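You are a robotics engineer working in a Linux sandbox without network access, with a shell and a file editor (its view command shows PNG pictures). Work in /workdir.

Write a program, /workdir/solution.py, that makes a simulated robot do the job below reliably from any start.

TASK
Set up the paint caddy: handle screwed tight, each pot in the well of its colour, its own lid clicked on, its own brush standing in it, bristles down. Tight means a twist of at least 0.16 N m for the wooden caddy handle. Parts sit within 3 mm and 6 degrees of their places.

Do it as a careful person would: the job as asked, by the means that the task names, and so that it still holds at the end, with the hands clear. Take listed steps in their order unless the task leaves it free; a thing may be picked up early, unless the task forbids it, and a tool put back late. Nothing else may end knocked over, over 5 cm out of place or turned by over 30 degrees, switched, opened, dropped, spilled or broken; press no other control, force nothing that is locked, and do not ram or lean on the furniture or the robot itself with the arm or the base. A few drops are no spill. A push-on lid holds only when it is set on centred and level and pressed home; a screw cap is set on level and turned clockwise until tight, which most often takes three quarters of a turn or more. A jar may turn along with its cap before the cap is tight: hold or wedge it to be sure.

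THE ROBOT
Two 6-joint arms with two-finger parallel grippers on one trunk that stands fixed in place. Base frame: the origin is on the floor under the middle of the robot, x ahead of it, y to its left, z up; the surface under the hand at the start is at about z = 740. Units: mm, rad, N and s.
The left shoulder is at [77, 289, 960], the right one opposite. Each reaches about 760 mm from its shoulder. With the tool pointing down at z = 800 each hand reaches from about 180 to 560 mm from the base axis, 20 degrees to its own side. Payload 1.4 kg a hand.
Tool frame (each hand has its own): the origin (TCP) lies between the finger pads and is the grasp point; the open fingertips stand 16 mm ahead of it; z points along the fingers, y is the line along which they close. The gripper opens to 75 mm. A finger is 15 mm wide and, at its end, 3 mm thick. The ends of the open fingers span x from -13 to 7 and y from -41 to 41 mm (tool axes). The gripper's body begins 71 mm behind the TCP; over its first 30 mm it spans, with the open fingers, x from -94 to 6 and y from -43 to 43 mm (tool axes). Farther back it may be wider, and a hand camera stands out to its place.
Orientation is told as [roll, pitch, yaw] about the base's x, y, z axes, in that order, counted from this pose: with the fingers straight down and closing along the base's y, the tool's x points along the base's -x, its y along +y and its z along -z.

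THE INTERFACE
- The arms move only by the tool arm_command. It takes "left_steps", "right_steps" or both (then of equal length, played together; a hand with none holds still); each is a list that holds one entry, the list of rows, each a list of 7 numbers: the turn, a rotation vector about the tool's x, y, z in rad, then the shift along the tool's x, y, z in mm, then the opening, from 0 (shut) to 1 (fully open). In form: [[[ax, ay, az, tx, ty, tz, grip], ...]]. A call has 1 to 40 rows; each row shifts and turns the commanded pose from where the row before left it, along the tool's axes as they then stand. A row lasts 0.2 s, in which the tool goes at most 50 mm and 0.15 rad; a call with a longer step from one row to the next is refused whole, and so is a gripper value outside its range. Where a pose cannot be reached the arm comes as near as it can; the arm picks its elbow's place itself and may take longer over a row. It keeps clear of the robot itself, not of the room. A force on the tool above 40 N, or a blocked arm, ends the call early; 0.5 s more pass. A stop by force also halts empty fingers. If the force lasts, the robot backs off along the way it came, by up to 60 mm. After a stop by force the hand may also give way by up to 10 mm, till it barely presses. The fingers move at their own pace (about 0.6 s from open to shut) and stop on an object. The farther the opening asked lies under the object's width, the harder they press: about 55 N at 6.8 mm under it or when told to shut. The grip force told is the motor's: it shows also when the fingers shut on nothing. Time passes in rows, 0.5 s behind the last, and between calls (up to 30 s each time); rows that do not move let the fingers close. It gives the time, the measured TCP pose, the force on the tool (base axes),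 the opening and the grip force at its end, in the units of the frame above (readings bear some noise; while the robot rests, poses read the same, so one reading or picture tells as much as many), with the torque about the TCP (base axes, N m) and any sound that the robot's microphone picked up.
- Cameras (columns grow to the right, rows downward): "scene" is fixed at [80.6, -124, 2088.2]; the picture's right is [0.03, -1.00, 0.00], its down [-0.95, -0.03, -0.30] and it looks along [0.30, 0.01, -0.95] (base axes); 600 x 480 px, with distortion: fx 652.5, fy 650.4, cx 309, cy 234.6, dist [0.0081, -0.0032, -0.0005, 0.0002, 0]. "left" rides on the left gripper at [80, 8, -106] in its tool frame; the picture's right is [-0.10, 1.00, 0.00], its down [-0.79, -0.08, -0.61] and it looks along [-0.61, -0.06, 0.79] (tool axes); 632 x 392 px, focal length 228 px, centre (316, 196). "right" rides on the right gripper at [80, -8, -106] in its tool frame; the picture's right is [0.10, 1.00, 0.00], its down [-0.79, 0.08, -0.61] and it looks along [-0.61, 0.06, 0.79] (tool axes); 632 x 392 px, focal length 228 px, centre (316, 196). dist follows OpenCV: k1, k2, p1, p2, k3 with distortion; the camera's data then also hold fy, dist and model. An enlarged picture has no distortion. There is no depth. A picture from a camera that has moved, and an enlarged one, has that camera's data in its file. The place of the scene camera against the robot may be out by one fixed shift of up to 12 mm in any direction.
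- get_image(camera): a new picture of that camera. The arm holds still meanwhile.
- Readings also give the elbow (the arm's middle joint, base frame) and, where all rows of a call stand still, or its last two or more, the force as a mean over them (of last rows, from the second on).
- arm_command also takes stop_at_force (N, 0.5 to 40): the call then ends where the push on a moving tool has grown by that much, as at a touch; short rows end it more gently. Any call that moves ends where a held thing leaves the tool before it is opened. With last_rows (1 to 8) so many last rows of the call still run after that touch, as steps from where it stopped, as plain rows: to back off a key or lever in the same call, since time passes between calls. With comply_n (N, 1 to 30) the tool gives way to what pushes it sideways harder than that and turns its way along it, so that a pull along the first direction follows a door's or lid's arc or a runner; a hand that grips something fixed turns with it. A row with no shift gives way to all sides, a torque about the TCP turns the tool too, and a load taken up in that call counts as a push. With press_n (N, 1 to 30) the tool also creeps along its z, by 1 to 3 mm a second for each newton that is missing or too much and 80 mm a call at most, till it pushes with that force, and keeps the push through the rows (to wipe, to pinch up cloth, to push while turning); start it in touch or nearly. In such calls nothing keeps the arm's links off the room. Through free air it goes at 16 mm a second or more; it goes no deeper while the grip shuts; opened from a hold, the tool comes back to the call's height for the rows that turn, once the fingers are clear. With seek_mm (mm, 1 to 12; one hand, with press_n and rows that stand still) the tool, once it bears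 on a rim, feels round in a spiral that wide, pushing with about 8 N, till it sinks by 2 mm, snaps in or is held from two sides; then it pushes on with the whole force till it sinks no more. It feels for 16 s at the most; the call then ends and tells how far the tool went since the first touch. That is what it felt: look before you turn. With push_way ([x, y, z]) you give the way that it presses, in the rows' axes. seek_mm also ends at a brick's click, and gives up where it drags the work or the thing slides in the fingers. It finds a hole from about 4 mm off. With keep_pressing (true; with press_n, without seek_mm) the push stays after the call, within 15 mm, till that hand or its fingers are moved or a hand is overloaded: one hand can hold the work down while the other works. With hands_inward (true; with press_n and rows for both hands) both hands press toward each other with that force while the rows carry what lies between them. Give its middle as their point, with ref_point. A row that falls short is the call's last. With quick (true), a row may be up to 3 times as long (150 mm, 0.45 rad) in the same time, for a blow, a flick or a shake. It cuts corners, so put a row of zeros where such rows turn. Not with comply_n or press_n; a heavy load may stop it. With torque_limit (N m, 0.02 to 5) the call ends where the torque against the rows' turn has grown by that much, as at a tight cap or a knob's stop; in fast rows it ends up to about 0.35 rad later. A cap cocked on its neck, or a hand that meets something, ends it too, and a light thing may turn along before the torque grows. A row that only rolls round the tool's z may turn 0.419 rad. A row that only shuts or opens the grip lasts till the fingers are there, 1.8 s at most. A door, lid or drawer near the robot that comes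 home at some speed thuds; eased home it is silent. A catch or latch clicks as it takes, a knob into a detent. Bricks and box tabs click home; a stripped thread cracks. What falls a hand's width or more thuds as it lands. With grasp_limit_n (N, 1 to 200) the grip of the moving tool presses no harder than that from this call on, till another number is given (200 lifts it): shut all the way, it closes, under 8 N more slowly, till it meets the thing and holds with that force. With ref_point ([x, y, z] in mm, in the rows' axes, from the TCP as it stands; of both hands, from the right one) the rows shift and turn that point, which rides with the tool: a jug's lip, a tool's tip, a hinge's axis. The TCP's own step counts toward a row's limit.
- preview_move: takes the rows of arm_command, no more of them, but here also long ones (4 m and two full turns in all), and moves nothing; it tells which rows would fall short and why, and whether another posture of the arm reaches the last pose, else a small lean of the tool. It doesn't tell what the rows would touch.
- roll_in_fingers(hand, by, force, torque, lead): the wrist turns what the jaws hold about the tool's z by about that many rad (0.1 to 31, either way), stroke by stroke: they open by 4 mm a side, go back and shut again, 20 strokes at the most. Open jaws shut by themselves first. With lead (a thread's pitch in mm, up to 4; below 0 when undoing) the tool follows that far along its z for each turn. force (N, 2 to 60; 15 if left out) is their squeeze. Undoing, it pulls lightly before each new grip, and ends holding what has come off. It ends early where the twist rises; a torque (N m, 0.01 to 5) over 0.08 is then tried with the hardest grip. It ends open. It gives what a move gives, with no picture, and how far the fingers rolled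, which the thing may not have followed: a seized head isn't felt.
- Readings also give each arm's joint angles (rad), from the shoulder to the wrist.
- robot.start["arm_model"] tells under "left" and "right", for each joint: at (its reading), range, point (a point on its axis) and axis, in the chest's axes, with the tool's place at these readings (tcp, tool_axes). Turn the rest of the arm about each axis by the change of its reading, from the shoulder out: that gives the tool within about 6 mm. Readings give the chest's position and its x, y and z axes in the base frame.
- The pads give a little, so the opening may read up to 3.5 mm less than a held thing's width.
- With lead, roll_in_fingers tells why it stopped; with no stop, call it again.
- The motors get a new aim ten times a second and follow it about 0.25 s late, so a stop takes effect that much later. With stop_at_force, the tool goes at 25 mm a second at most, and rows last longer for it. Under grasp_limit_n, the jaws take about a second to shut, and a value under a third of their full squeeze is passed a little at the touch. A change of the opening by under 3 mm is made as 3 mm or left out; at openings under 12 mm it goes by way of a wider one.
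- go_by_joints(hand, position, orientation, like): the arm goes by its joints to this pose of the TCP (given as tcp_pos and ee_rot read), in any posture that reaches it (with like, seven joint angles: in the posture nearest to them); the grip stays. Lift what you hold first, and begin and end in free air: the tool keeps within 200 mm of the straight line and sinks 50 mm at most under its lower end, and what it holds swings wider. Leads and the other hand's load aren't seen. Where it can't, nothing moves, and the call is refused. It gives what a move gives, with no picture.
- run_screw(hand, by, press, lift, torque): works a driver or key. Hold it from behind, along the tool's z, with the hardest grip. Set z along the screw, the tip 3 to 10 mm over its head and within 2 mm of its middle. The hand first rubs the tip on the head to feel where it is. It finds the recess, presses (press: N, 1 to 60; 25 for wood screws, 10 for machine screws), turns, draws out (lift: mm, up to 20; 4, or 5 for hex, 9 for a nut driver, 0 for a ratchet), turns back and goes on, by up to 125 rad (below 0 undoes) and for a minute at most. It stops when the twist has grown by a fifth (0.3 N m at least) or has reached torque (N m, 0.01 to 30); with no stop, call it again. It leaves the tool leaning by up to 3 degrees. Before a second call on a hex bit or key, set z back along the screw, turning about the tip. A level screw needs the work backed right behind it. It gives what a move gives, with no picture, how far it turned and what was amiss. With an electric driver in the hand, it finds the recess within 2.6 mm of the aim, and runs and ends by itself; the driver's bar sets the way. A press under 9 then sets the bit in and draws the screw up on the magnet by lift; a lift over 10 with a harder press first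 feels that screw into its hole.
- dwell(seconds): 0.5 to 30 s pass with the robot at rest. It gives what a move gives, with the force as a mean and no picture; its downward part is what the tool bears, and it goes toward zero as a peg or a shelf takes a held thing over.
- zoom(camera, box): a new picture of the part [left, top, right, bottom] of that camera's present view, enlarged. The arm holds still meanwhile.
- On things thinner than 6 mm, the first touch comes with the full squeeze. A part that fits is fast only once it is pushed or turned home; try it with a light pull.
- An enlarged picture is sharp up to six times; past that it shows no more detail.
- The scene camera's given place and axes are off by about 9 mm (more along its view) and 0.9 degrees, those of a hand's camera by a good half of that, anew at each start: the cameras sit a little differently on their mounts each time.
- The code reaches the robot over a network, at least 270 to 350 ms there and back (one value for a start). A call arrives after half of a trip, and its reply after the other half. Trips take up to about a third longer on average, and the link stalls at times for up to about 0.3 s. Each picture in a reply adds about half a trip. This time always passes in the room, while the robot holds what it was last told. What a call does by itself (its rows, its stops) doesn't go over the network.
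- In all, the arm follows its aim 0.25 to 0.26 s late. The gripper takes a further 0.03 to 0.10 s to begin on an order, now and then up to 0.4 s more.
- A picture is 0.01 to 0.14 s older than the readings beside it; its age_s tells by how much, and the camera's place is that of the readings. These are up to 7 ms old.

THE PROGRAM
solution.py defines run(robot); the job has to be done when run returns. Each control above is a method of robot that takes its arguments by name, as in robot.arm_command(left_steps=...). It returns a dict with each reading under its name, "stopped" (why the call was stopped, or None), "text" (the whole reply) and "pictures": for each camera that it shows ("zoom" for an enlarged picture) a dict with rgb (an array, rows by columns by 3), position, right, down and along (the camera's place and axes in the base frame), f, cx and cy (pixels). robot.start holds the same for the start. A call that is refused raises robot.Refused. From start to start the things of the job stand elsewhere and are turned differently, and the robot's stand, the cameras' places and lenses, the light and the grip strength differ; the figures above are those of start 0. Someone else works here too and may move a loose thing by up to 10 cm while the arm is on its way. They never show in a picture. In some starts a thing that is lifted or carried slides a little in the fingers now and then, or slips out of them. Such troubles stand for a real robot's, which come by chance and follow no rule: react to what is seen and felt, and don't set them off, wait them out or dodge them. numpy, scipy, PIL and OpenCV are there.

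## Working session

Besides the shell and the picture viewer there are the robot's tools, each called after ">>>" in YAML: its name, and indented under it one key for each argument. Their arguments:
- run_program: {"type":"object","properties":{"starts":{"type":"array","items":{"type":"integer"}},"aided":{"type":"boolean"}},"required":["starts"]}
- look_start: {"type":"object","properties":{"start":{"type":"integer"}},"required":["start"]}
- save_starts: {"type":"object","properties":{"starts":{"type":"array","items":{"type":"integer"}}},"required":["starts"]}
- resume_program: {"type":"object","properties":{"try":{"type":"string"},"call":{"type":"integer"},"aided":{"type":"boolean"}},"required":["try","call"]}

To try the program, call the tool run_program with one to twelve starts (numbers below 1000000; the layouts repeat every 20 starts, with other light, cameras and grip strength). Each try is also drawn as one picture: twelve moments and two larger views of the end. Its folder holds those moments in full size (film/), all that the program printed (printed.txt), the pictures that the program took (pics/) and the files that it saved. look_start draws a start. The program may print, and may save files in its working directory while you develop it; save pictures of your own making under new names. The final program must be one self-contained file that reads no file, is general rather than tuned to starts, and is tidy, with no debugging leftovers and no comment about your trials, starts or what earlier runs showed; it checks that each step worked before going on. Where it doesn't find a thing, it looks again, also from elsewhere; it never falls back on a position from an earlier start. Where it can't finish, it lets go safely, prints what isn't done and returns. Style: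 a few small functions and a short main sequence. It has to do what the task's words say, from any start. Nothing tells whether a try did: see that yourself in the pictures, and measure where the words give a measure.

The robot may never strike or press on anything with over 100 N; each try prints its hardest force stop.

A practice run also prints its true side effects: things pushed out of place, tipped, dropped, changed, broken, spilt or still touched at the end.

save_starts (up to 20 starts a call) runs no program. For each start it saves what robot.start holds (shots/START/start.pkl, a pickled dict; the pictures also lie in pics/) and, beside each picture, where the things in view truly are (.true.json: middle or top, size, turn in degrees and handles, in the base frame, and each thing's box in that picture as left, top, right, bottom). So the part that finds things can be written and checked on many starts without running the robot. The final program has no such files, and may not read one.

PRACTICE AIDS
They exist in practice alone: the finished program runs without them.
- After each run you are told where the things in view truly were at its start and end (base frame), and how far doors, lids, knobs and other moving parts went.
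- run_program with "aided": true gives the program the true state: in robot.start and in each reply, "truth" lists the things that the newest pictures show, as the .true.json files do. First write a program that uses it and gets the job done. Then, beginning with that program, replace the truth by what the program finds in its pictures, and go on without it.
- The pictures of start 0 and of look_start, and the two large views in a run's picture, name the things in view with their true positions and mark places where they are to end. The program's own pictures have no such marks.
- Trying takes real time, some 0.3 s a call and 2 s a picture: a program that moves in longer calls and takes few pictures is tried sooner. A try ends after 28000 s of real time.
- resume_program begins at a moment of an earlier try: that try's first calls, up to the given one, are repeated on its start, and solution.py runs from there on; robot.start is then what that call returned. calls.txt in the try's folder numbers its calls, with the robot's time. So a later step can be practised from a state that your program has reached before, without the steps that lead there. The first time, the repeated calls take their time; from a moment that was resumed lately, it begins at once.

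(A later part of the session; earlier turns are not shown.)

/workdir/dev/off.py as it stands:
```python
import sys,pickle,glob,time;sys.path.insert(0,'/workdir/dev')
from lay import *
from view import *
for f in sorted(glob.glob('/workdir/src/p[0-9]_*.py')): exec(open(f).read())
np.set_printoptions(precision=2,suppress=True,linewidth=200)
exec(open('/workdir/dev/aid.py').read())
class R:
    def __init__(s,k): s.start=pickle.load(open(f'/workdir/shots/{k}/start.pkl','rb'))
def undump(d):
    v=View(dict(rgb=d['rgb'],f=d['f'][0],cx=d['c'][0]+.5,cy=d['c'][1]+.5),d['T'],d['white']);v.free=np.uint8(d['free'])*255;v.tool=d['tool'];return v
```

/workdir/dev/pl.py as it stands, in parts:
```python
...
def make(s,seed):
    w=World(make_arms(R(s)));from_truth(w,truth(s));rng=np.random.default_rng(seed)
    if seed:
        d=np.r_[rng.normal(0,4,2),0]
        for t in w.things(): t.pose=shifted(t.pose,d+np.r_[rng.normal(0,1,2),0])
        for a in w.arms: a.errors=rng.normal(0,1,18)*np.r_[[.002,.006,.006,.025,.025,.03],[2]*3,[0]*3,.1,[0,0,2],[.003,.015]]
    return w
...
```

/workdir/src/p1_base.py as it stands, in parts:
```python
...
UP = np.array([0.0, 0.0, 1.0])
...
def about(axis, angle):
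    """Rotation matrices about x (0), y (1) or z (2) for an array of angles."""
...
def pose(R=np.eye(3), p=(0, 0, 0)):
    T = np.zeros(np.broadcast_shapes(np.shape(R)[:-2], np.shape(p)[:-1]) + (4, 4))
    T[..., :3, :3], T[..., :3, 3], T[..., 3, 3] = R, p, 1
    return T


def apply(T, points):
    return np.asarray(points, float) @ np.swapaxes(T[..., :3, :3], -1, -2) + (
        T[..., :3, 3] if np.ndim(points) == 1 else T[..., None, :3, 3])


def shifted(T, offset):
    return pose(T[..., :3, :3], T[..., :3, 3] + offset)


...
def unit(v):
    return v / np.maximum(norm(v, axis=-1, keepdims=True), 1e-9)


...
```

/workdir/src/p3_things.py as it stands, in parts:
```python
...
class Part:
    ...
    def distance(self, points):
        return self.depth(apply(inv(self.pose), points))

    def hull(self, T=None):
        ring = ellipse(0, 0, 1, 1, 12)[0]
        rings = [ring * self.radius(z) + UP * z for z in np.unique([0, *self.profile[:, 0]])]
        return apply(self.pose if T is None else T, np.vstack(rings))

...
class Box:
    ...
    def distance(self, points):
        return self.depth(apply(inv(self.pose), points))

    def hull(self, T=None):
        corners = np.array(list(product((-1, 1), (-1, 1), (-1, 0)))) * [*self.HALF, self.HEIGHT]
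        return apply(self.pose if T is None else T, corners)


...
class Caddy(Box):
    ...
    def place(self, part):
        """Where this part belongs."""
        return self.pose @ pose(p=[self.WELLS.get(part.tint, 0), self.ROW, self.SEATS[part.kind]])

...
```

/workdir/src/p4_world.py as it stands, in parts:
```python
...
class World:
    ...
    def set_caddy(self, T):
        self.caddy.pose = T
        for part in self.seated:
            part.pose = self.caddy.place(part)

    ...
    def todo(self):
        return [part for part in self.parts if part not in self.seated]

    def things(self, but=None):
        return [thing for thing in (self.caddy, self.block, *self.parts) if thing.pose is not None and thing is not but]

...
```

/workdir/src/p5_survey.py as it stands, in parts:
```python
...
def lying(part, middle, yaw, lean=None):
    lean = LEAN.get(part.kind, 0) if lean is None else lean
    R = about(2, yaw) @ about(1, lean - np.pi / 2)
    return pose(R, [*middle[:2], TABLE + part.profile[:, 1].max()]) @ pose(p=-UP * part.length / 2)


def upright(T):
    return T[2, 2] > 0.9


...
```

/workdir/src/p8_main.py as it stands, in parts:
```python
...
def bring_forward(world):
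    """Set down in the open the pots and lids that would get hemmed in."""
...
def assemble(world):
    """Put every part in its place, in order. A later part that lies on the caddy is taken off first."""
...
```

View /workdir/dev/v.png

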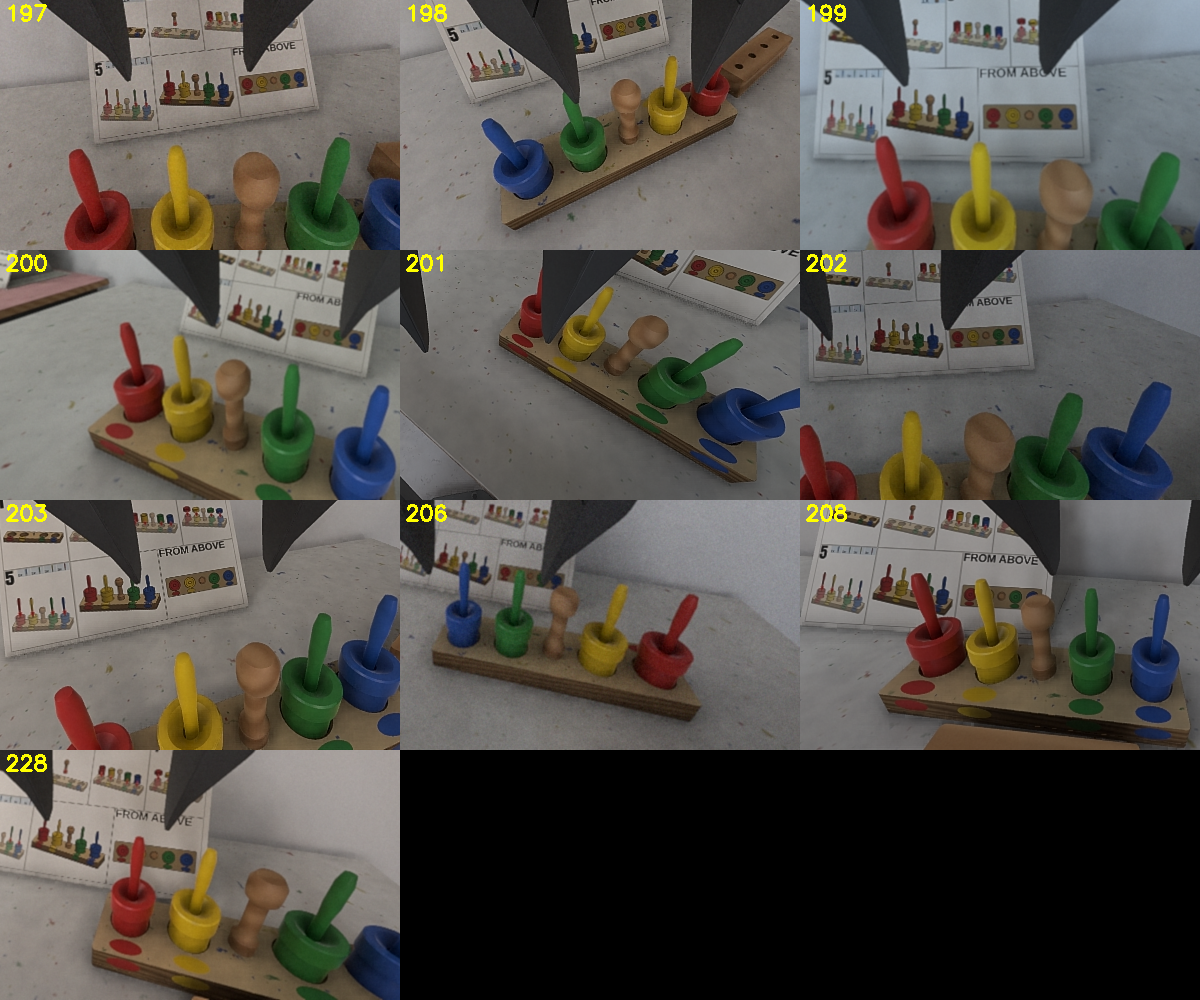

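>>> run_program:
  starts: [204,205,207,209,210,211,212,213,214,215]

```text
start 204: the program ran to its end; ended at 1476 s after 714 calls; force stops 0; side effects: none; picture: runs/062_start204/film.png
truly, at the start (base frame, mm): paint caddy middle [480.0, 0.0, 764.0], turned -90.0 degrees; red paint pot middle [506.0, 296.0, 771.0], turned 59.0 degrees; red chubby brush middle [456.0, -319.0, 822.0], turned -88.0 degrees; yellow paint pot middle [269.0, 166.0, 771.0], turned -125.0 degrees; yellow chubby brush middle [458.0, -365.0, 822.0], turned -88.0 degrees; green paint pot middle [395.0, 453.0, 771.0], turned -49.0 degrees; green chubby brush middle [460.0, -411.0, 822.0], turned -88.0 degrees; blue paint pot middle [334.0, 256.0, 771.0], turned 93.0 degrees; blue chubby brush middle [455.0, -274.0, 822.0], turned -88.0 degrees; wooden caddy handle middle [592.0, 13.0, 757.0], turned -20.0 degrees; red funnel lid middle [409.0, 268.0, 751.0], turned 169.0 degrees; yellow funnel lid middle [612.0, 154.0, 751.0], turned 147.0 degrees; green funnel lid middle [354.0, -277.0, 751.0], turned -140.0 degrees; blue funnel lid middle [363.0, 126.0, 751.0], turned -127.0 degrees; brush block middle [457.0, -342.0, 764.0], turned -88.0 degrees
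truly, at the end (base frame, mm): paint caddy middle [481.0, -2.0, 764.0], turned -90.0 degrees; red paint pot middle [487.0, 134.0, 779.0], turned 42.0 degrees; red chubby brush middle [488.0, 134.0, 826.0], turned -40.0 degrees; yellow paint pot middle [487.0, 59.0, 779.0], turned -9.0 degrees; yellow chubby brush middle [487.0, 59.0, 827.0], turned -22.0 degrees; green paint pot middle [486.0, -65.0, 779.0], turned -20.0 degrees; green chubby brush middle [486.0, -66.0, 827.0], turned -40.0 degrees; blue paint pot middle [487.0, -139.0, 779.0], turned 50.0 degrees; blue chubby brush middle [487.0, -140.0, 826.0], turned -70.0 degrees; wooden caddy handle middle [487.0, -2.0, 827.0], turned 11.0 degrees; red funnel lid middle [487.0, 134.0, 811.0], turned 151.0 degrees; yellow funnel lid middle [487.0, 59.0, 811.0], turned 116.0 degrees; green funnel lid middle [486.0, -65.0, 811.0], turned -68.0 degrees; blue funnel lid middle [487.0, -139.0, 811.0], turned -158.0 degrees; brush block middle [457.0, -342.0, 764.0], turned -88.0 degrees
The caddy is set up.

start 205: the program ran to its end; ended at 1556 s after 723 calls; force stops 0; side effects: none; picture: runs/062_start205/film.png
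truly, at the start (base frame, mm): paint caddy middle [471.0, 58.0, 764.0], turned 91.0 degrees; red paint pot middle [268.0, 303.0, 771.0], turned -165.0 degrees; red chubby brush middle [545.0, -282.0, 822.0], turned -83.0 degrees; yellow paint pot middle [597.0, 525.0, 771.0], turned -129.0 degrees; yellow chubby brush middle [551.0, -328.0, 822.0], turned -83.0 degrees; green paint pot middle [541.0, 395.0, 771.0], turned 57.0 degrees; green chubby brush middle [556.0, -373.0, 822.0], turned -83.0 degrees; blue paint pot middle [360.0, 160.0, 771.0], turned 112.0 degrees; blue chubby brush middle [539.0, -236.0, 822.0], turned -83.0 degrees; wooden caddy handle middle [342.0, -117.0, 757.0], turned -107.0 degrees; red funnel lid middle [633.0, -154.0, 751.0], turned 1.0 degrees; yellow funnel lid middle [425.0, 289.0, 751.0], turned 175.0 degrees; green funnel lid middle [435.0, -255.0, 751.0], turned -9.0 degrees; blue funnel lid middle [624.0, 167.0, 751.0], turned 104.0 degrees; brush block middle [548.0, -305.0, 764.0], turned -83.0 degrees
truly, at the end (base frame, mm): paint caddy middle [470.0, 60.0, 764.0], turned 91.0 degrees; red paint pot middle [467.0, -78.0, 779.0], turned 83.0 degrees; red chubby brush middle [468.0, -79.0, 826.0], turned -57.0 degrees; yellow paint pot middle [465.0, -3.0, 779.0], turned -141.0 degrees; yellow chubby brush middle [464.0, -4.0, 827.0], turned -2.0 degrees; green paint pot middle [462.0, 121.0, 779.0], turned -8.0 degrees; green chubby brush middle [463.0, 121.0, 826.0], turned -51.0 degrees; blue paint pot middle [461.0, 196.0, 779.0], turned 72.0 degrees; blue chubby brush middle [462.0, 195.0, 827.0], turned -58.0 degrees; wooden caddy handle middle [464.0, 59.0, 827.0], turned -23.0 degrees; red funnel lid middle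 [467.0, -78.0, 811.0], turned 27.0 degrees; yellow funnel lid middle [465.0, -3.0, 811.0], turned 168.0 degrees; green funnel lid middle [462.0, 121.0, 811.0], turned 0.0 degrees; blue funnel lid middle [461.0, 196.0, 811.0], turned 118.0 degrees
The caddy is set up.

start 207: the program ran to its end; ended at 2091 s after 976 calls; force stops 0; side effects: none; picture: runs/062_start207/film.png
truly, at the start (base frame, mm): paint caddy middle [459.0, -57.0, 764.0], turned -91.0 degrees; red paint pot middle [396.0, 249.0, 771.0], turned -36.0 degrees; red chubby brush middle [509.0, -369.0, 822.0], turned -107.0 degrees; yellow paint pot middle [531.0, 333.0, 771.0], turned -46.0 degrees; yellow chubby brush middle [496.0, -413.0, 822.0], turned -107.0 degrees; green paint pot middle [575.0, 46.0, 771.0], turned -127.0 degrees; green chubby brush middle [482.0, -457.0, 822.0], turned -107.0 degrees; blue paint pot middle [616.0, -66.0, 771.0], turned 147.0 degrees; blue chubby brush middle [522.0, -325.0, 822.0], turned -107.0 degrees; wooden caddy handle middle [652.0, -312.0, 757.0], turned 153.0 degrees; red funnel lid middle [589.0, -208.0, 751.0], turned 21.0 degrees; yellow funnel lid middle [299.0, 117.0, 751.0], turned 112.0 degrees; green funnel lid middle [351.0, -443.0, 751.0], turned -15.0 degrees; blue funnel lid middle [336.0, -90.0, 751.0], turned 164.0 degrees; brush block middle [502.0, -391.0, 764.0], turned -107.0 degrees
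truly, at the end (base frame, mm): paint caddy middle [459.0, -57.0, 764.0], turned -91.0 degrees; red paint pot middle [468.0, 80.0, 779.0], turned -56.0 degrees; red chubby brush middle [467.0, 79.0, 826.0], turned -57.0 degrees; yellow paint pot middle [466.0, 4.0, 779.0], turned -117.0 degrees; yellow chubby brush middle [467.0, 4.0, 826.0], turned -14.0 degrees; green paint pot middle [463.0, -119.0, 779.0], turned -147.0 degrees; green chubby brush middle [463.0, -120.0, 826.0], turned -35.0 degrees; blue paint pot middle [462.0, -194.0, 779.0], turned 120.0 degrees; blue chubby brush middle [461.0, -194.0, 827.0], turned -84.0 degrees; wooden caddy handle middle [465.0, -57.0, 827.0], turned 108.0 degrees; red funnel lid middle [468.0, 80.0, 811.0], turned 19.0 degrees; yellow funnel lid middle [466.0, 4.0, 811.0], turned 43.0 degrees; green funnel lid middle [463.0, -119.0, 811.0], turned 91.0 degrees; blue funnel lid middle [462.0, -194.0, 811.0], turned 138.0 degrees; brush block middle [502.0, -391.0, 764.0], turned -107.0 degrees
Setback: a part slipped from the fingers
Setback: a part slipped from the fingers
Setback: a part slipped from the fingers
The caddy is set up.

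start 209: the program ran to its end; ended at 1433 s after 715 calls; force stops 0; side effects: none; picture: runs/062_start209/film.png
truly, at the start (base frame, mm): paint caddy middle [485.0, 33.0, 764.0], turned -77.0 degrees; red paint pot middle [418.0, 415.0, 771.0], turned -170.0 degrees; red chubby brush middle [663.0, -209.0, 822.0], turned -83.0 degrees; yellow paint pot middle [420.0, 270.0, 771.0], turned -57.0 degrees; yellow chubby brush middle [669.0, -255.0, 822.0], turned -83.0 degrees; green paint pot middle [659.0, 25.0, 771.0], turned 113.0 degrees; green chubby brush middle [674.0, -301.0, 822.0], turned -83.0 degrees; blue paint pot middle [598.0, 411.0, 771.0], turned -49.0 degrees; blue chubby brush middle [658.0, -164.0, 822.0], turned -83.0 degrees; wooden caddy handle middle [488.0, -211.0, 757.0], turned -165.0 degrees; red funnel lid middle [328.0, -190.0, 751.0], turned 65.0 degrees; yellow funnel lid middle [572.0, 270.0, 751.0], turned -67.0 degrees; green funnel lid middle [378.0, -303.0, 751.0], turned -86.0 degrees; blue funnel lid middle [323.0, 288.0, 751.0], turned 41.0 degrees; brush block middle [666.0, -232.0, 764.0], turned -83.0 degrees
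truly, at the end (base frame, mm): paint caddy middle [486.0, 32.0, 764.0], turned -78.0 degrees; red paint pot middle [463.0, 166.0, 779.0], turned -174.0 degrees; red chubby brush middle [463.0, 165.0, 826.0], turned -29.0 degrees; yellow paint pot middle [479.0, 93.0, 779.0], turned -102.0 degrees; yellow chubby brush middle [480.0, 93.0, 827.0], turned -25.0 degrees; green paint pot middle [505.0, -28.0, 779.0], turned -174.0 degrees; green chubby brush middle [505.0, -27.0, 827.0], turned -52.0 degrees; blue paint pot middle [521.0, -101.0, 779.0], turned -109.0 degrees; blue chubby brush middle [520.0, -101.0, 827.0], turned -70.0 degrees; wooden caddy handle middle [492.0, 33.0, 827.0], turned -20.0 degrees; red funnel lid middle [463.0, 166.0, 811.0], turned 110.0 degrees; yellow funnel lid middle [479.0, 93.0, 811.0], turned -102.0 degrees; green funnel lid middle [505.0, -28.0, 811.0], turned -25.0 degrees; blue funnel lid middle [521.0, -101.0, 811.0], turned -48.0 degrees
The caddy is set up.

start 210: the program ran to its end; ended at 1605 s after 766 calls; force stops 0; side effects: none; picture: runs/062_start210/film.png
truly, at the start (base frame, mm): paint caddy middle [463.0, 111.0, 764.0], turned -85.0 degrees; red paint pot middle [494.0, 466.0, 771.0], turned -97.0 degrees; red chubby brush middle [498.0, -217.0, 822.0], turned -98.0 degrees; yellow paint pot middle [682.0, 419.0, 771.0], turned 130.0 degrees; yellow chubby brush middle [491.0, -263.0, 822.0], turned -98.0 degrees; green paint pot middle [349.0, 215.0, 771.0], turned -180.0 degrees; green chubby brush middle [485.0, -308.0, 822.0], turned -98.0 degrees; blue paint pot middle [587.0, 85.0, 771.0], turned -84.0 degrees; blue chubby brush middle [504.0, -172.0, 822.0],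 turned -98.0 degrees; wooden caddy handle middle [609.0, -238.0, 757.0], turned -35.0 degrees; red funnel lid middle [596.0, -32.0, 751.0], turned 135.0 degrees; yellow funnel lid middle [330.0, 328.0, 751.0], turned 63.0 degrees; green funnel lid middle [331.0, 107.0, 751.0], turned -112.0 degrees; blue funnel lid middle [597.0, 297.0, 751.0], turned -67.0 degrees; brush block middle [494.0, -240.0, 764.0], turned -98.0 degrees
truly, at the end (base frame, mm): paint caddy middle [462.0, 112.0, 764.0], turned -85.0 degrees; red paint pot middle [455.0, 249.0, 779.0], turned -97.0 degrees; red chubby brush middle [456.0, 249.0, 827.0], turned -38.0 degrees; yellow paint pot middle [462.0, 175.0, 779.0], turned 64.0 degrees; yellow chubby brush middle [461.0, 176.0, 826.0], turned -38.0 degrees; green paint pot middle [474.0, 51.0, 779.0], turned 145.0 degrees; green chubby brush middle [473.0, 51.0, 826.0], turned -56.0 degrees; blue paint pot middle [480.0, -24.0, 779.0], turned -96.0 degrees; blue chubby brush middle [480.0, -25.0, 826.0], turned -80.0 degrees; wooden caddy handle middle [468.0, 113.0, 827.0], turned -139.0 degrees; red funnel lid middle [455.0, 249.0, 811.0], turned -165.0 degrees; yellow funnel lid middle [462.0, 175.0, 811.0], turned -15.0 degrees; green funnel lid middle [474.0, 51.0, 811.0], turned -112.0 degrees; blue funnel lid middle [480.0, -24.0, 811.0], turned -79.0 degrees
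Setback: the red pot is not where it was
The caddy is set up.

start 211: the program ran to its end; ended at 1647 s after 762 calls; force stops 0; side effects: none; picture: runs/062_start211/film.png
truly, at the start (base frame, mm): paint caddy middle [450.0, 32.0, 764.0], turned -103.0 degrees; red paint pot middle [421.0, 338.0, 771.0], turned 103.0 degrees; red chubby brush middle [426.0, -340.0, 822.0], turned -62.0 degrees; yellow paint pot middle [270.0, 314.0, 771.0], turned 16.0 degrees; yellow chubby brush middle [448.0, -380.0, 822.0], turned -62.0 degrees; green paint pot middle [585.0, 75.0, 771.0], turned -70.0 degrees; green chubby brush middle [470.0, -420.0, 822.0], turned -62.0 degrees; blue paint pot middle [559.0, 331.0, 771.0], turned 106.0 degrees; blue chubby brush middle [404.0, -299.0, 822.0], turned -62.0 degrees; wooden caddy handle middle [597.0, -190.0, 757.0], turned -75.0 degrees; red funnel lid middle [604.0, -76.0, 751.0], turned -127.0 degrees; yellow funnel lid middle [282.0, -63.0, 751.0], turned 165.0 degrees; green funnel lid middle [314.0, -187.0, 751.0], turned 106.0 degrees; blue funnel lid middle [309.0, 66.0, 751.0], turned 20.0 degrees; brush block middle [437.0, -360.0, 764.0], turned -62.0 degrees
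truly, at the end (base frame, mm): paint caddy middle [451.0, 31.0, 764.0], turned -104.0 degrees; red paint pot middle [489.0, 162.0, 779.0], turned 44.0 degrees; red chubby brush middle [490.0, 161.0, 826.0], turned -45.0 degrees; yellow paint pot middle [472.0, 89.0, 779.0], turned -5.0 degrees; yellow chubby brush middle [472.0, 88.0, 827.0], turned -2.0 degrees; green paint pot middle [442.0, -31.0, 779.0], turned -78.0 degrees; green chubby brush middle [442.0, -31.0, 826.0], turned -9.0 degrees; blue paint pot middle [425.0, -105.0, 779.0], turned 39.0 degrees; blue chubby brush middle [425.0, -106.0, 826.0], turned -32.0 degrees; wooden caddy handle middle [457.0, 29.0, 827.0], turned -51.0 degrees; red funnel lid middle [489.0, 162.0, 811.0], turned -87.0 degrees; yellow funnel lid middle [472.0, 89.0, 811.0], turned -101.0 degrees; green funnel lid middle [442.0, -31.0, 811.0], turned 152.0 degrees; blue funnel lid middle [425.0, -105.0, 811.0], turned -5.0 degrees; brush block middle [437.0, -360.0, 764.0], turned -62.0 degrees
Setback: the red pot is not where it was
The caddy is set up.

start 212: the program ran to its end; ended at 1607 s after 764 calls; force stops 0; side effects: none; picture: runs/062_start212/film.png
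truly, at the start (base frame, mm): paint caddy middle [530.0, 0.0, 764.0], turned -90.0 degrees; red paint pot middle [512.0, 400.0, 771.0], turned 93.0 degrees; red chubby brush middle [518.0, -344.0, 822.0], turned -119.0 degrees; yellow paint pot middle [409.0, 218.0, 771.0], turned 1.0 degrees; yellow chubby brush middle [495.0, -384.0, 822.0], turned -119.0 degrees; green paint pot middle [639.0, 170.0, 771.0], turned -163.0 degrees; green chubby brush middle [473.0, -424.0, 822.0], turned -119.0 degrees; blue paint pot middle [634.0, 16.0, 771.0], turned 148.0 degrees; blue chubby brush middle [540.0, -303.0, 822.0], turned -119.0 degrees; wooden caddy handle middle [419.0, 66.0, 757.0], turned -93.0 degrees; red funnel lid middle [421.0, -59.0, 751.0], turned 40.0 degrees; yellow funnel lid middle [502.0, 272.0, 751.0], turned -170.0 degrees; green funnel lid middle [397.0, -168.0, 751.0], turned 16.0 degrees; blue funnel lid middle [320.0, 109.0, 751.0], turned -132.0 degrees; brush block middle [507.0, -364.0, 764.0], turned -119.0 degrees
truly, at the end (base frame, mm): paint caddy middle [530.0, -2.0, 764.0], turned -90.0 degrees; red paint pot middle [537.0, 135.0, 779.0], turned 62.0 degrees; red chubby brush middle [538.0, 135.0, 826.0], turned -54.0 degrees; yellow paint pot middle [536.0, 61.0, 779.0], turned -53.0 degrees; yellow chubby brush middle [535.0, 62.0, 826.0], turned -21.0 degrees; green paint pot middle [535.0, -64.0, 779.0], turned -85.0 degrees; green chubby brush middle [535.0, -64.0, 827.0], turned -77.0 degrees; blue paint pot middle [535.0, -139.0, 779.0], turned -139.0 degrees; blue chubby brush middle [535.0, -139.0, 826.0], turned -101.0 degrees; wooden caddy handle middle [536.0, -2.0, 827.0], turned 123.0 degrees; red funnel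 lid middle [537.0, 135.0, 811.0], turned 70.0 degrees; yellow funnel lid middle [536.0, 61.0, 811.0], turned 124.0 degrees; green funnel lid middle [535.0, -64.0, 811.0], turned 63.0 degrees; blue funnel lid middle [535.0, -139.0, 811.0], turned -169.0 degrees; brush block middle [506.0, -364.0, 764.0], turned -119.0 degrees
The caddy is set up.

start 213: the program ran to its end; ended at 1599 s after 765 calls; force stops 0; side effects: none; picture: runs/062_start213/film.png
truly, at the start (base frame, mm): paint caddy middle [527.0, 79.0, 764.0], turned 122.0 degrees; red paint pot middle [279.0, 277.0, 771.0], turned -134.0 degrees; red chubby brush middle [546.0, -226.0, 822.0], turned -69.0 degrees; yellow paint pot middle [531.0, 411.0, 771.0], turned -8.0 degrees; yellow chubby brush middle [563.0, -270.0, 822.0], turned -69.0 degrees; green paint pot middle [654.0, 371.0, 771.0], turned -8.0 degrees; green chubby brush middle [579.0, -313.0, 822.0], turned -69.0 degrees; blue paint pot middle [336.0, 157.0, 771.0], turned -32.0 degrees; blue chubby brush middle [530.0, -183.0, 822.0], turned -69.0 degrees; wooden caddy handle middle [440.0, -153.0, 757.0], turned -111.0 degrees; red funnel lid middle [347.0, -237.0, 751.0], turned -159.0 degrees; yellow funnel lid middle [331.0, 397.0, 751.0], turned 131.0 degrees; green funnel lid middle [290.0, -112.0, 751.0], turned 116.0 degrees; blue funnel lid middle [313.0, 8.0, 751.0], turned -170.0 degrees; brush block middle [555.0, -248.0, 764.0], turned -69.0 degrees
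truly, at the end (base frame, mm): paint caddy middle [528.0, 77.0, 764.0], turned 122.0 degrees; red paint pot middle [594.0, -43.0, 779.0], turned -173.0 degrees; red chubby brush middle [593.0, -43.0, 826.0], turned -56.0 degrees; yellow paint pot middle [555.0, 21.0, 779.0], turned 100.0 degrees; yellow chubby brush middle [554.0, 20.0, 826.0], turned -25.0 degrees; green paint pot middle [490.0, 127.0, 779.0], turned -51.0 degrees; green chubby brush middle [490.0, 127.0, 826.0], turned -25.0 degrees; blue paint pot middle [451.0, 191.0, 779.0], turned -43.0 degrees; blue chubby brush middle [452.0, 191.0, 826.0], turned -30.0 degrees; wooden caddy handle middle [523.0, 74.0, 827.0], turned -12.0 degrees; red funnel lid middle [594.0, -43.0, 811.0], turned -174.0 degrees; yellow funnel lid middle [555.0, 21.0, 811.0], turned 1.0 degrees; green funnel lid middle [490.0, 127.0, 811.0], turned 124.0 degrees; blue funnel lid middle [451.0, 191.0, 811.0], turned -138.0 degrees
Setback: a part slipped from the fingers
The caddy is set up.

start 214: the program ran to its end; ended at 1662 s after 773 calls; force stops 0; side effects: none; picture: runs/062_start214/film.png
truly, at the start (base frame, mm): paint caddy middle [430.0, 250.0, 764.0], turned -90.0 degrees; red paint pot middle [460.0, 508.0, 771.0], turned 3.0 degrees; red chubby brush middle [505.0, -41.0, 822.0], turned -58.0 degrees; yellow paint pot middle [574.0, 389.0, 771.0], turned 138.0 degrees; yellow chubby brush middle [529.0, -80.0, 822.0], turned -58.0 degrees; green paint pot middle [590.0, 672.0, 771.0], turned 2.0 degrees; green chubby brush middle [554.0, -119.0, 822.0], turned -58.0 degrees; blue paint pot middle [326.0, 155.0, 771.0], turned -77.0 degrees; blue chubby brush middle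 [480.0, -2.0, 822.0], turned -58.0 degrees; wooden caddy handle middle [363.0, -218.0, 757.0], turned 74.0 degrees; red funnel lid middle [587.0, 276.0, 751.0], turned 102.0 degrees; yellow funnel lid middle [230.0, 372.0, 751.0], turned -78.0 degrees; green funnel lid middle [367.0, -24.0, 751.0], turned -164.0 degrees; blue funnel lid middle [269.0, 249.0, 751.0], turned 119.0 degrees; brush block middle [517.0, -61.0, 764.0], turned -58.0 degrees
truly, at the end (base frame, mm): paint caddy middle [430.0, 249.0, 764.0], turned -90.0 degrees; red paint pot middle [436.0, 386.0, 779.0], turned 8.0 degrees; red chubby brush middle [435.0, 385.0, 826.0], turned -10.0 degrees; yellow paint pot middle [436.0, 311.0, 779.0], turned 59.0 degrees; yellow chubby brush middle [435.0, 312.0, 827.0], turned -16.0 degrees; green paint pot middle [437.0, 188.0, 779.0], turned 14.0 degrees; green chubby brush middle [436.0, 188.0, 826.0], turned -30.0 degrees; blue paint pot middle [436.0, 113.0, 779.0], turned -89.0 degrees; blue chubby brush middle [436.0, 114.0, 826.0], turned -46.0 degrees; wooden caddy handle middle [436.0, 249.0, 827.0], turned 54.0 degrees; red funnel lid middle [436.0, 386.0, 811.0], turned 162.0 degrees; yellow funnel lid middle [436.0, 311.0, 811.0], turned 36.0 degrees; green funnel lid middle [437.0, 188.0, 811.0], turned -146.0 degrees; blue funnel lid middle [436.0, 113.0, 811.0], turned -173.0 degrees
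Setback: a part slipped from the fingers
The caddy is set up.

start 215: the program ran to its end; ended at 1761 s after 850 calls; force stops 0; side effects: none; picture: runs/062_start215/film.png
truly, at the start (base frame, mm): paint caddy middle [430.0, 150.0, 764.0], turned -90.0 degrees; red paint pot middle [357.0, 497.0, 771.0], turned 9.0 degrees; red chubby brush middle [531.0, -158.0, 822.0], turned -128.0 degrees; yellow paint pot middle [321.0, 203.0, 771.0], turned 174.0 degrees; yellow chubby brush middle [503.0, -194.0, 822.0], turned -128.0 degrees; green paint pot middle [440.0, 408.0, 771.0], turned -53.0 degrees; green chubby brush middle [475.0, -231.0, 822.0], turned -128.0 degrees; blue paint pot middle [528.0, 169.0, 771.0], turned -39.0 degrees; blue chubby brush middle [559.0, -122.0, 822.0], turned -128.0 degrees; wooden caddy handle middle [316.0, 93.0, 757.0], turned -129.0 degrees; red funnel lid middle [364.0, -127.0, 751.0], turned -102.0 degrees; yellow funnel lid middle [332.0, 391.0, 751.0], turned 18.0 degrees; green funnel lid middle [532.0, 34.0, 751.0], turned -23.0 degrees; blue funnel lid middle [230.0, 252.0, 751.0], turned -58.0 degrees; brush block middle [517.0, -176.0, 764.0], turned -128.0 degrees; leaflet middle [694.0, 172.0, 873.0], turned -93.0 degrees
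truly, at the end (base frame, mm): paint caddy middle [430.0, 149.0, 764.0], turned -90.0 degrees; red paint pot middle [437.0, 286.0, 779.0], turned -26.0 degrees; red chubby brush middle [438.0, 286.0, 826.0], turned -97.0 degrees; yellow paint pot middle [437.0, 212.0, 779.0], turned -90.0 degrees; yellow chubby brush middle [438.0, 212.0, 826.0], turned -104.0 degrees; green paint pot middle [436.0, 87.0, 779.0], turned -44.0 degrees; green chubby brush middle [436.0, 86.0, 826.0], turned -84.0 degrees; blue paint pot middle [435.0, 12.0, 779.0], turned -64.0 degrees; blue chubby brush middle [436.0, 11.0, 826.0], turned -104.0 degrees; wooden caddy handle middle [436.0, 149.0, 827.0], turned 139.0 degrees; red funnel lid middle [437.0, 286.0, 811.0], turned 3.0 degrees; yellow funnel lid middle [437.0, 212.0, 811.0], turned -79.0 degrees; green funnel lid middle [436.0, 87.0, 811.0], turned -64.0 degrees; blue funnel lid middle [435.0, 12.0, 811.0], turned -148.0 degrees
Setback: a part slipped from the fingers
Setback: the red lid is not where it was
The caddy is set up.
```

```bash
cd /workdir; cat > dev/syn.py <<'E'
exec(open('/workdir/dev/pl.py').read().split("if __name__")[0])
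base=[make(s,0) for s in range(20)]
def gaps(w):
    o={}
    for t in w.things():
        if t.kind=='brush': continue
        o.setdefault(t.kind,[]).append(min(u.distance(t.hull()*[1,1,0]+UP*752).min() for u in w.things(t) if u.kind!='brush'))
    return o
reach=lambda w,t:min(norm((t.hull().mean(0)-a.shoulder)[:2]) for a in w.arms)
def synth(seed):
    rng=np.random.default_rng(seed);w=make(0,seed+1)
    def jit(T,d,a): return pose(about(2,rng.uniform(-a,a))@T[:3,:3],T[:3,3]+np.r_[rng.uniform(-d,d,2),0])
    while True:
        src=base[rng.integers(20)]
        for t in w.things(): t.pose=None
        w.caddy.pose=jit(src.caddy.pose,25,0.25)@pose(about(2,np.pi*(rng.random()<0.2)))
        if reach(w,w.caddy)>620: continue
        def fits(t):
            H=t.hull();H=np.vstack([H,(H+np.roll(H,2,0))/2,(H+np.roll(H,4,0))/2,H.mean(0)])*[1,1,0]+UP*752
            return min(u.distance(H).min() for u in w.things(t) if u.kind!='brush')>GAP and reach(w,t)<645 and 225<H[:,0].mean()<685
        ok=True
        for t in [w.block,w.handle,*w.pots,*w.lids]:
            for _ in range(300):
                b=base[rng.integers(20)];u=b.block if t is w.block else b.handle if t is w.handle else (b.pots if t.kind=='pot' else b.lids)[rng.integers(4)]
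                t.pose=jit(u.pose,40,0.3 if t is w.block else 0)
                if t is w.handle: t.pose=shifted(lying(t,t.hull().mean(0),rng.uniform(0,7),0.03),-UP)
                if fits(t): break
            else: ok=False;break
            if t is w.block:
                for p,q in zip(w.brushes,b.brushes): p.pose=t.pose@inv(b.block.pose)@q.pose
        if ok: break
    w.spots=[t.hull().mean(0)[:2] for t in w.things()]+list(apply(w.caddy.pose,list(product((-150,-50,50,150),(-40,40),[0])))[:,:2])
    return w
GAP=24
if __name__=='__main__':
  if sys.argv[1]=='stats':
    G=[gaps(w) for w in base]
    for k in ('pot','lid','handle','block'): _print(k,np.sort(np.concatenate([g[k] for g in G]))[:10].round(),np.sort([reach(w,t) for w in base for t in w.things() if t.kind==k])[-5:].round())
    _print(np.sort([reach(w,w.caddy) for w in base]).round())
  else:
   for s in eval(sys.argv[1]):
    w=synth(s);o=[];t0=time.time()
    def do(m):
        p=m.part
        if m.stop is not None or w.bold: o.append(p.tint[0]+p.kind[0].upper()+('' if m.stop is None else '^' if upright(m.stop) else '_')+'!'*w.bold)
        if p in w.seated: w.seated.remove(p)
        if m.stop is None: w.seated.append(p);p.pose=w.caddy.place(p)
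        else: p.stops.append(m.stop);p.pose=m.stop
        if m.stop is None and p is w.handle:
            way=max((min(((h.shoulder-w.caddy.place(q)[:3,3])*[1,1,0] for h in w.arms),key=norm) for q in w.pots),key=norm)
            others=np.vstack([t.hull() for t in w.things() if t not in (w.caddy,w.handle)])
            for pull in np.outer((35,26,17),unit(way)) if norm(way)>605 else []:
                if w.caddy.distance(others-pull).min()>3: w.set_caddy(shifted(w.caddy.pose,pull));o.append('pull%d'%norm(pull));break
    carry_out=lambda w,m:do(m)
    for k in range(4):
        try: bring_forward(w);assemble(w);break
        except Trouble as e: o.append('[%s]'%e)
    _print(s,'FAIL' if w.todo() else 'ok',w.caddy.pose[:2,3].round(),round(ypr(w.caddy.pose)),*o,round(time.time()-t0),flush=True)
E
cd /tmp; python3 /workdir/dev/syn.py stats
```

```text
pot [25. 27. 28. 29. 31. 34. 34. 35. 39. 39.] [612. 633. 640. 648. 659.]
lid [25. 25. 26. 27. 28. 28. 30. 31. 31. 31.] [599. 620. 622. 637. 642.]
handle [11. 24. 30. 31. 31. 33. 36. 40. 42. 42.] [548. 585. 596. 600. 606.]
block [20. 24. 28. 30. 32. 35. 40. 41. 42. 47.] [481. 488. 498. 516. 610.]
[373. 399. 445. 458. 467. 473. 477. 481. 481. 489. 489. 489. 500. 502. 511. 516. 517. 530. 558. 615.]
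```

```bash
cd /tmp; export OMP_NUM_THREADS=1 OPENBLAS_NUM_THREADS=1; (timeout 2400 python3 /workdir/dev/syn.py 'range(0,80,2)' > /tmp/s0.txt 2>&1 & timeout 2400 python3 /workdir/dev/syn.py 'range(1,80,2)' > /tmp/s1.txt 2>&1; wait); echo done
```

```text
Still running in the background as job /tmp/bash_jobs.1000/dbcf8bc8f563 (pid 23093).
```

```bash
sleep 560; cat /tmp/s0.txt /tmp/s1.txt | wc -l; cat /tmp/s0.txt /tmp/s1.txt | grep -E 'FAIL|!|\[the|Error|pull' | cut -c1-220
```

```text
70
28 ok [508.  41.] -47 bH^ pull35 48
54 ok [ 614. -209.] -86 bH^ pull35 gP^ rL^ yL^ bL^ 47
5 ok [496.  53.] -49 bH^ pull35 46
35 ok [494.  58.] 87 bH^! gL^ bL^ 59
```

```bash
cd /workdir && cmp solution.py dev/final_061.py && echo same; grep -c . /tmp/s0.txt /tmp/s1.txt; grep FAIL /tmp/s0.txt /tmp/s1.txt; wc -l solution.py; python -m py_compile solution.py && echo compiled; grep -nE "open\(|pickle|truth|np\.load|imwrite|\.save\(" solution.py; ls /tmp/bash_jobs.1000/dbcf8bc8f563; cat /tmp/bash_jobs.1000/dbcf8bc8f563/rc
```

```text
same
/tmp/s0.txt:35
/tmp/s1.txt:35
1770 solution.py
compiled
pid
stderr
stdout
waitercat: /tmp/bash_jobs.1000/dbcf8bc8f563/rc: No such file or directory
```

```bash
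cd /workdir && tail -n 3 /tmp/s0.txt /tmp/s1.txt; ps aux | grep -c "[s]yn.py"; kill -- -$(cat /tmp/bash_jobs.1000/dbcf8bc8f563/pid) 2>/dev/null; sleep 1; ps aux | grep -c "[s]yn.py"; tail -n 70 solution.py
```

```text
==> /tmp/s0.txt <==
66 ok [450. 105.] 96 bH^ rL^ 58
68 ok [494.  39.] -67 bH^ bL^ 46
70 ok [521.  23.] -84 bH^ 40

==> /tmp/s1.txt <==
65 ok [487.  15.] -86 bH_ bH^ gL^ 55
67 ok [431. 140.] -101 bH_ bH^ rL^ 56
69 ok [459.  18.] -88 bH_ bH^ 52
4
4
def back_off(world):
    """After a setback, get the hand that was at work empty and clear."""
    arm = world.active
    if arm.load:
        arm.line(shifted(arm.tool, UP * (20 + 60 * (arm.load.kind == "brush"))), 5)
        put_down(world, arm)
    elif arm.tool[2, 3] < 940:
        arm.grip(max(arm.opening, arm.width + 11))
        arm.line(withdrawn(arm.tool, 45), 6)


# ---------------------------------------------------------------- the job

def bring_forward(world):
    """Set down in the open the pots and lids that would get hemmed in."""
    for world.bold, part in product((False, True), world.todo()[1:]):
        if part.kind in HOLLOW and part.pose is not None and stranded(world, part):
            move = next_move(world, part, False)
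            if move:
                carry_out(world, move)


def assemble(world):
    """Put every part in its place, in order. A later part that lies on the caddy is taken off first."""
    handle, blocked = world.handle, None
    if handle not in world.seated and world.caddy.bears(handle) and upright(handle.pose):
        if norm((handle.pose - world.caddy.place(handle))[:3, 3]) < 12:
            screw_on(world)
    for _ in range(30):
        todo = world.todo()
        if todo:
            part = blocked or next(filter(world.caddy.bears, todo[1:]), todo[0])
            move = plan(world, part, part is todo[0])
            carry_out(world, move)
            blocked = None if move.part is part else part


def work(world):
    """Look, assemble and look again, until a look finds everything in place or nothing is gained."""
    best, fruitless = 0, 0
    while fruitless < 10:
        try:
            back_off(world)
            survey(world)
            if world.todo():
                bring_forward(world)
                assemble(world)
            elif world.leaning:
                for brush in world.leaning:
                    straighten(world, brush)
            else:
                return
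        except (Trouble, world.active.robot.Refused) as trouble:
            print("Setback:", trouble)
            world.dead_ends.append(world.active.tool)
        fruitless = 0 if len(world.seated) > best else fruitless + 1
        best = max(best, len(world.seated))


def run(robot):
    world = World([Arm(robot, side) for side in SIDES])
    try:
        calibrate(world)
        work(world)
        back_off(world)
        park(world, world.active)
    except (Trouble, robot.Refused) as trouble:
        print("Giving up:", trouble)
    todo = [part.name for part in [*world.todo(), *world.leaning]]
    print("Not done: " + ", ".join(todo) if todo else "The caddy is set up.")
```

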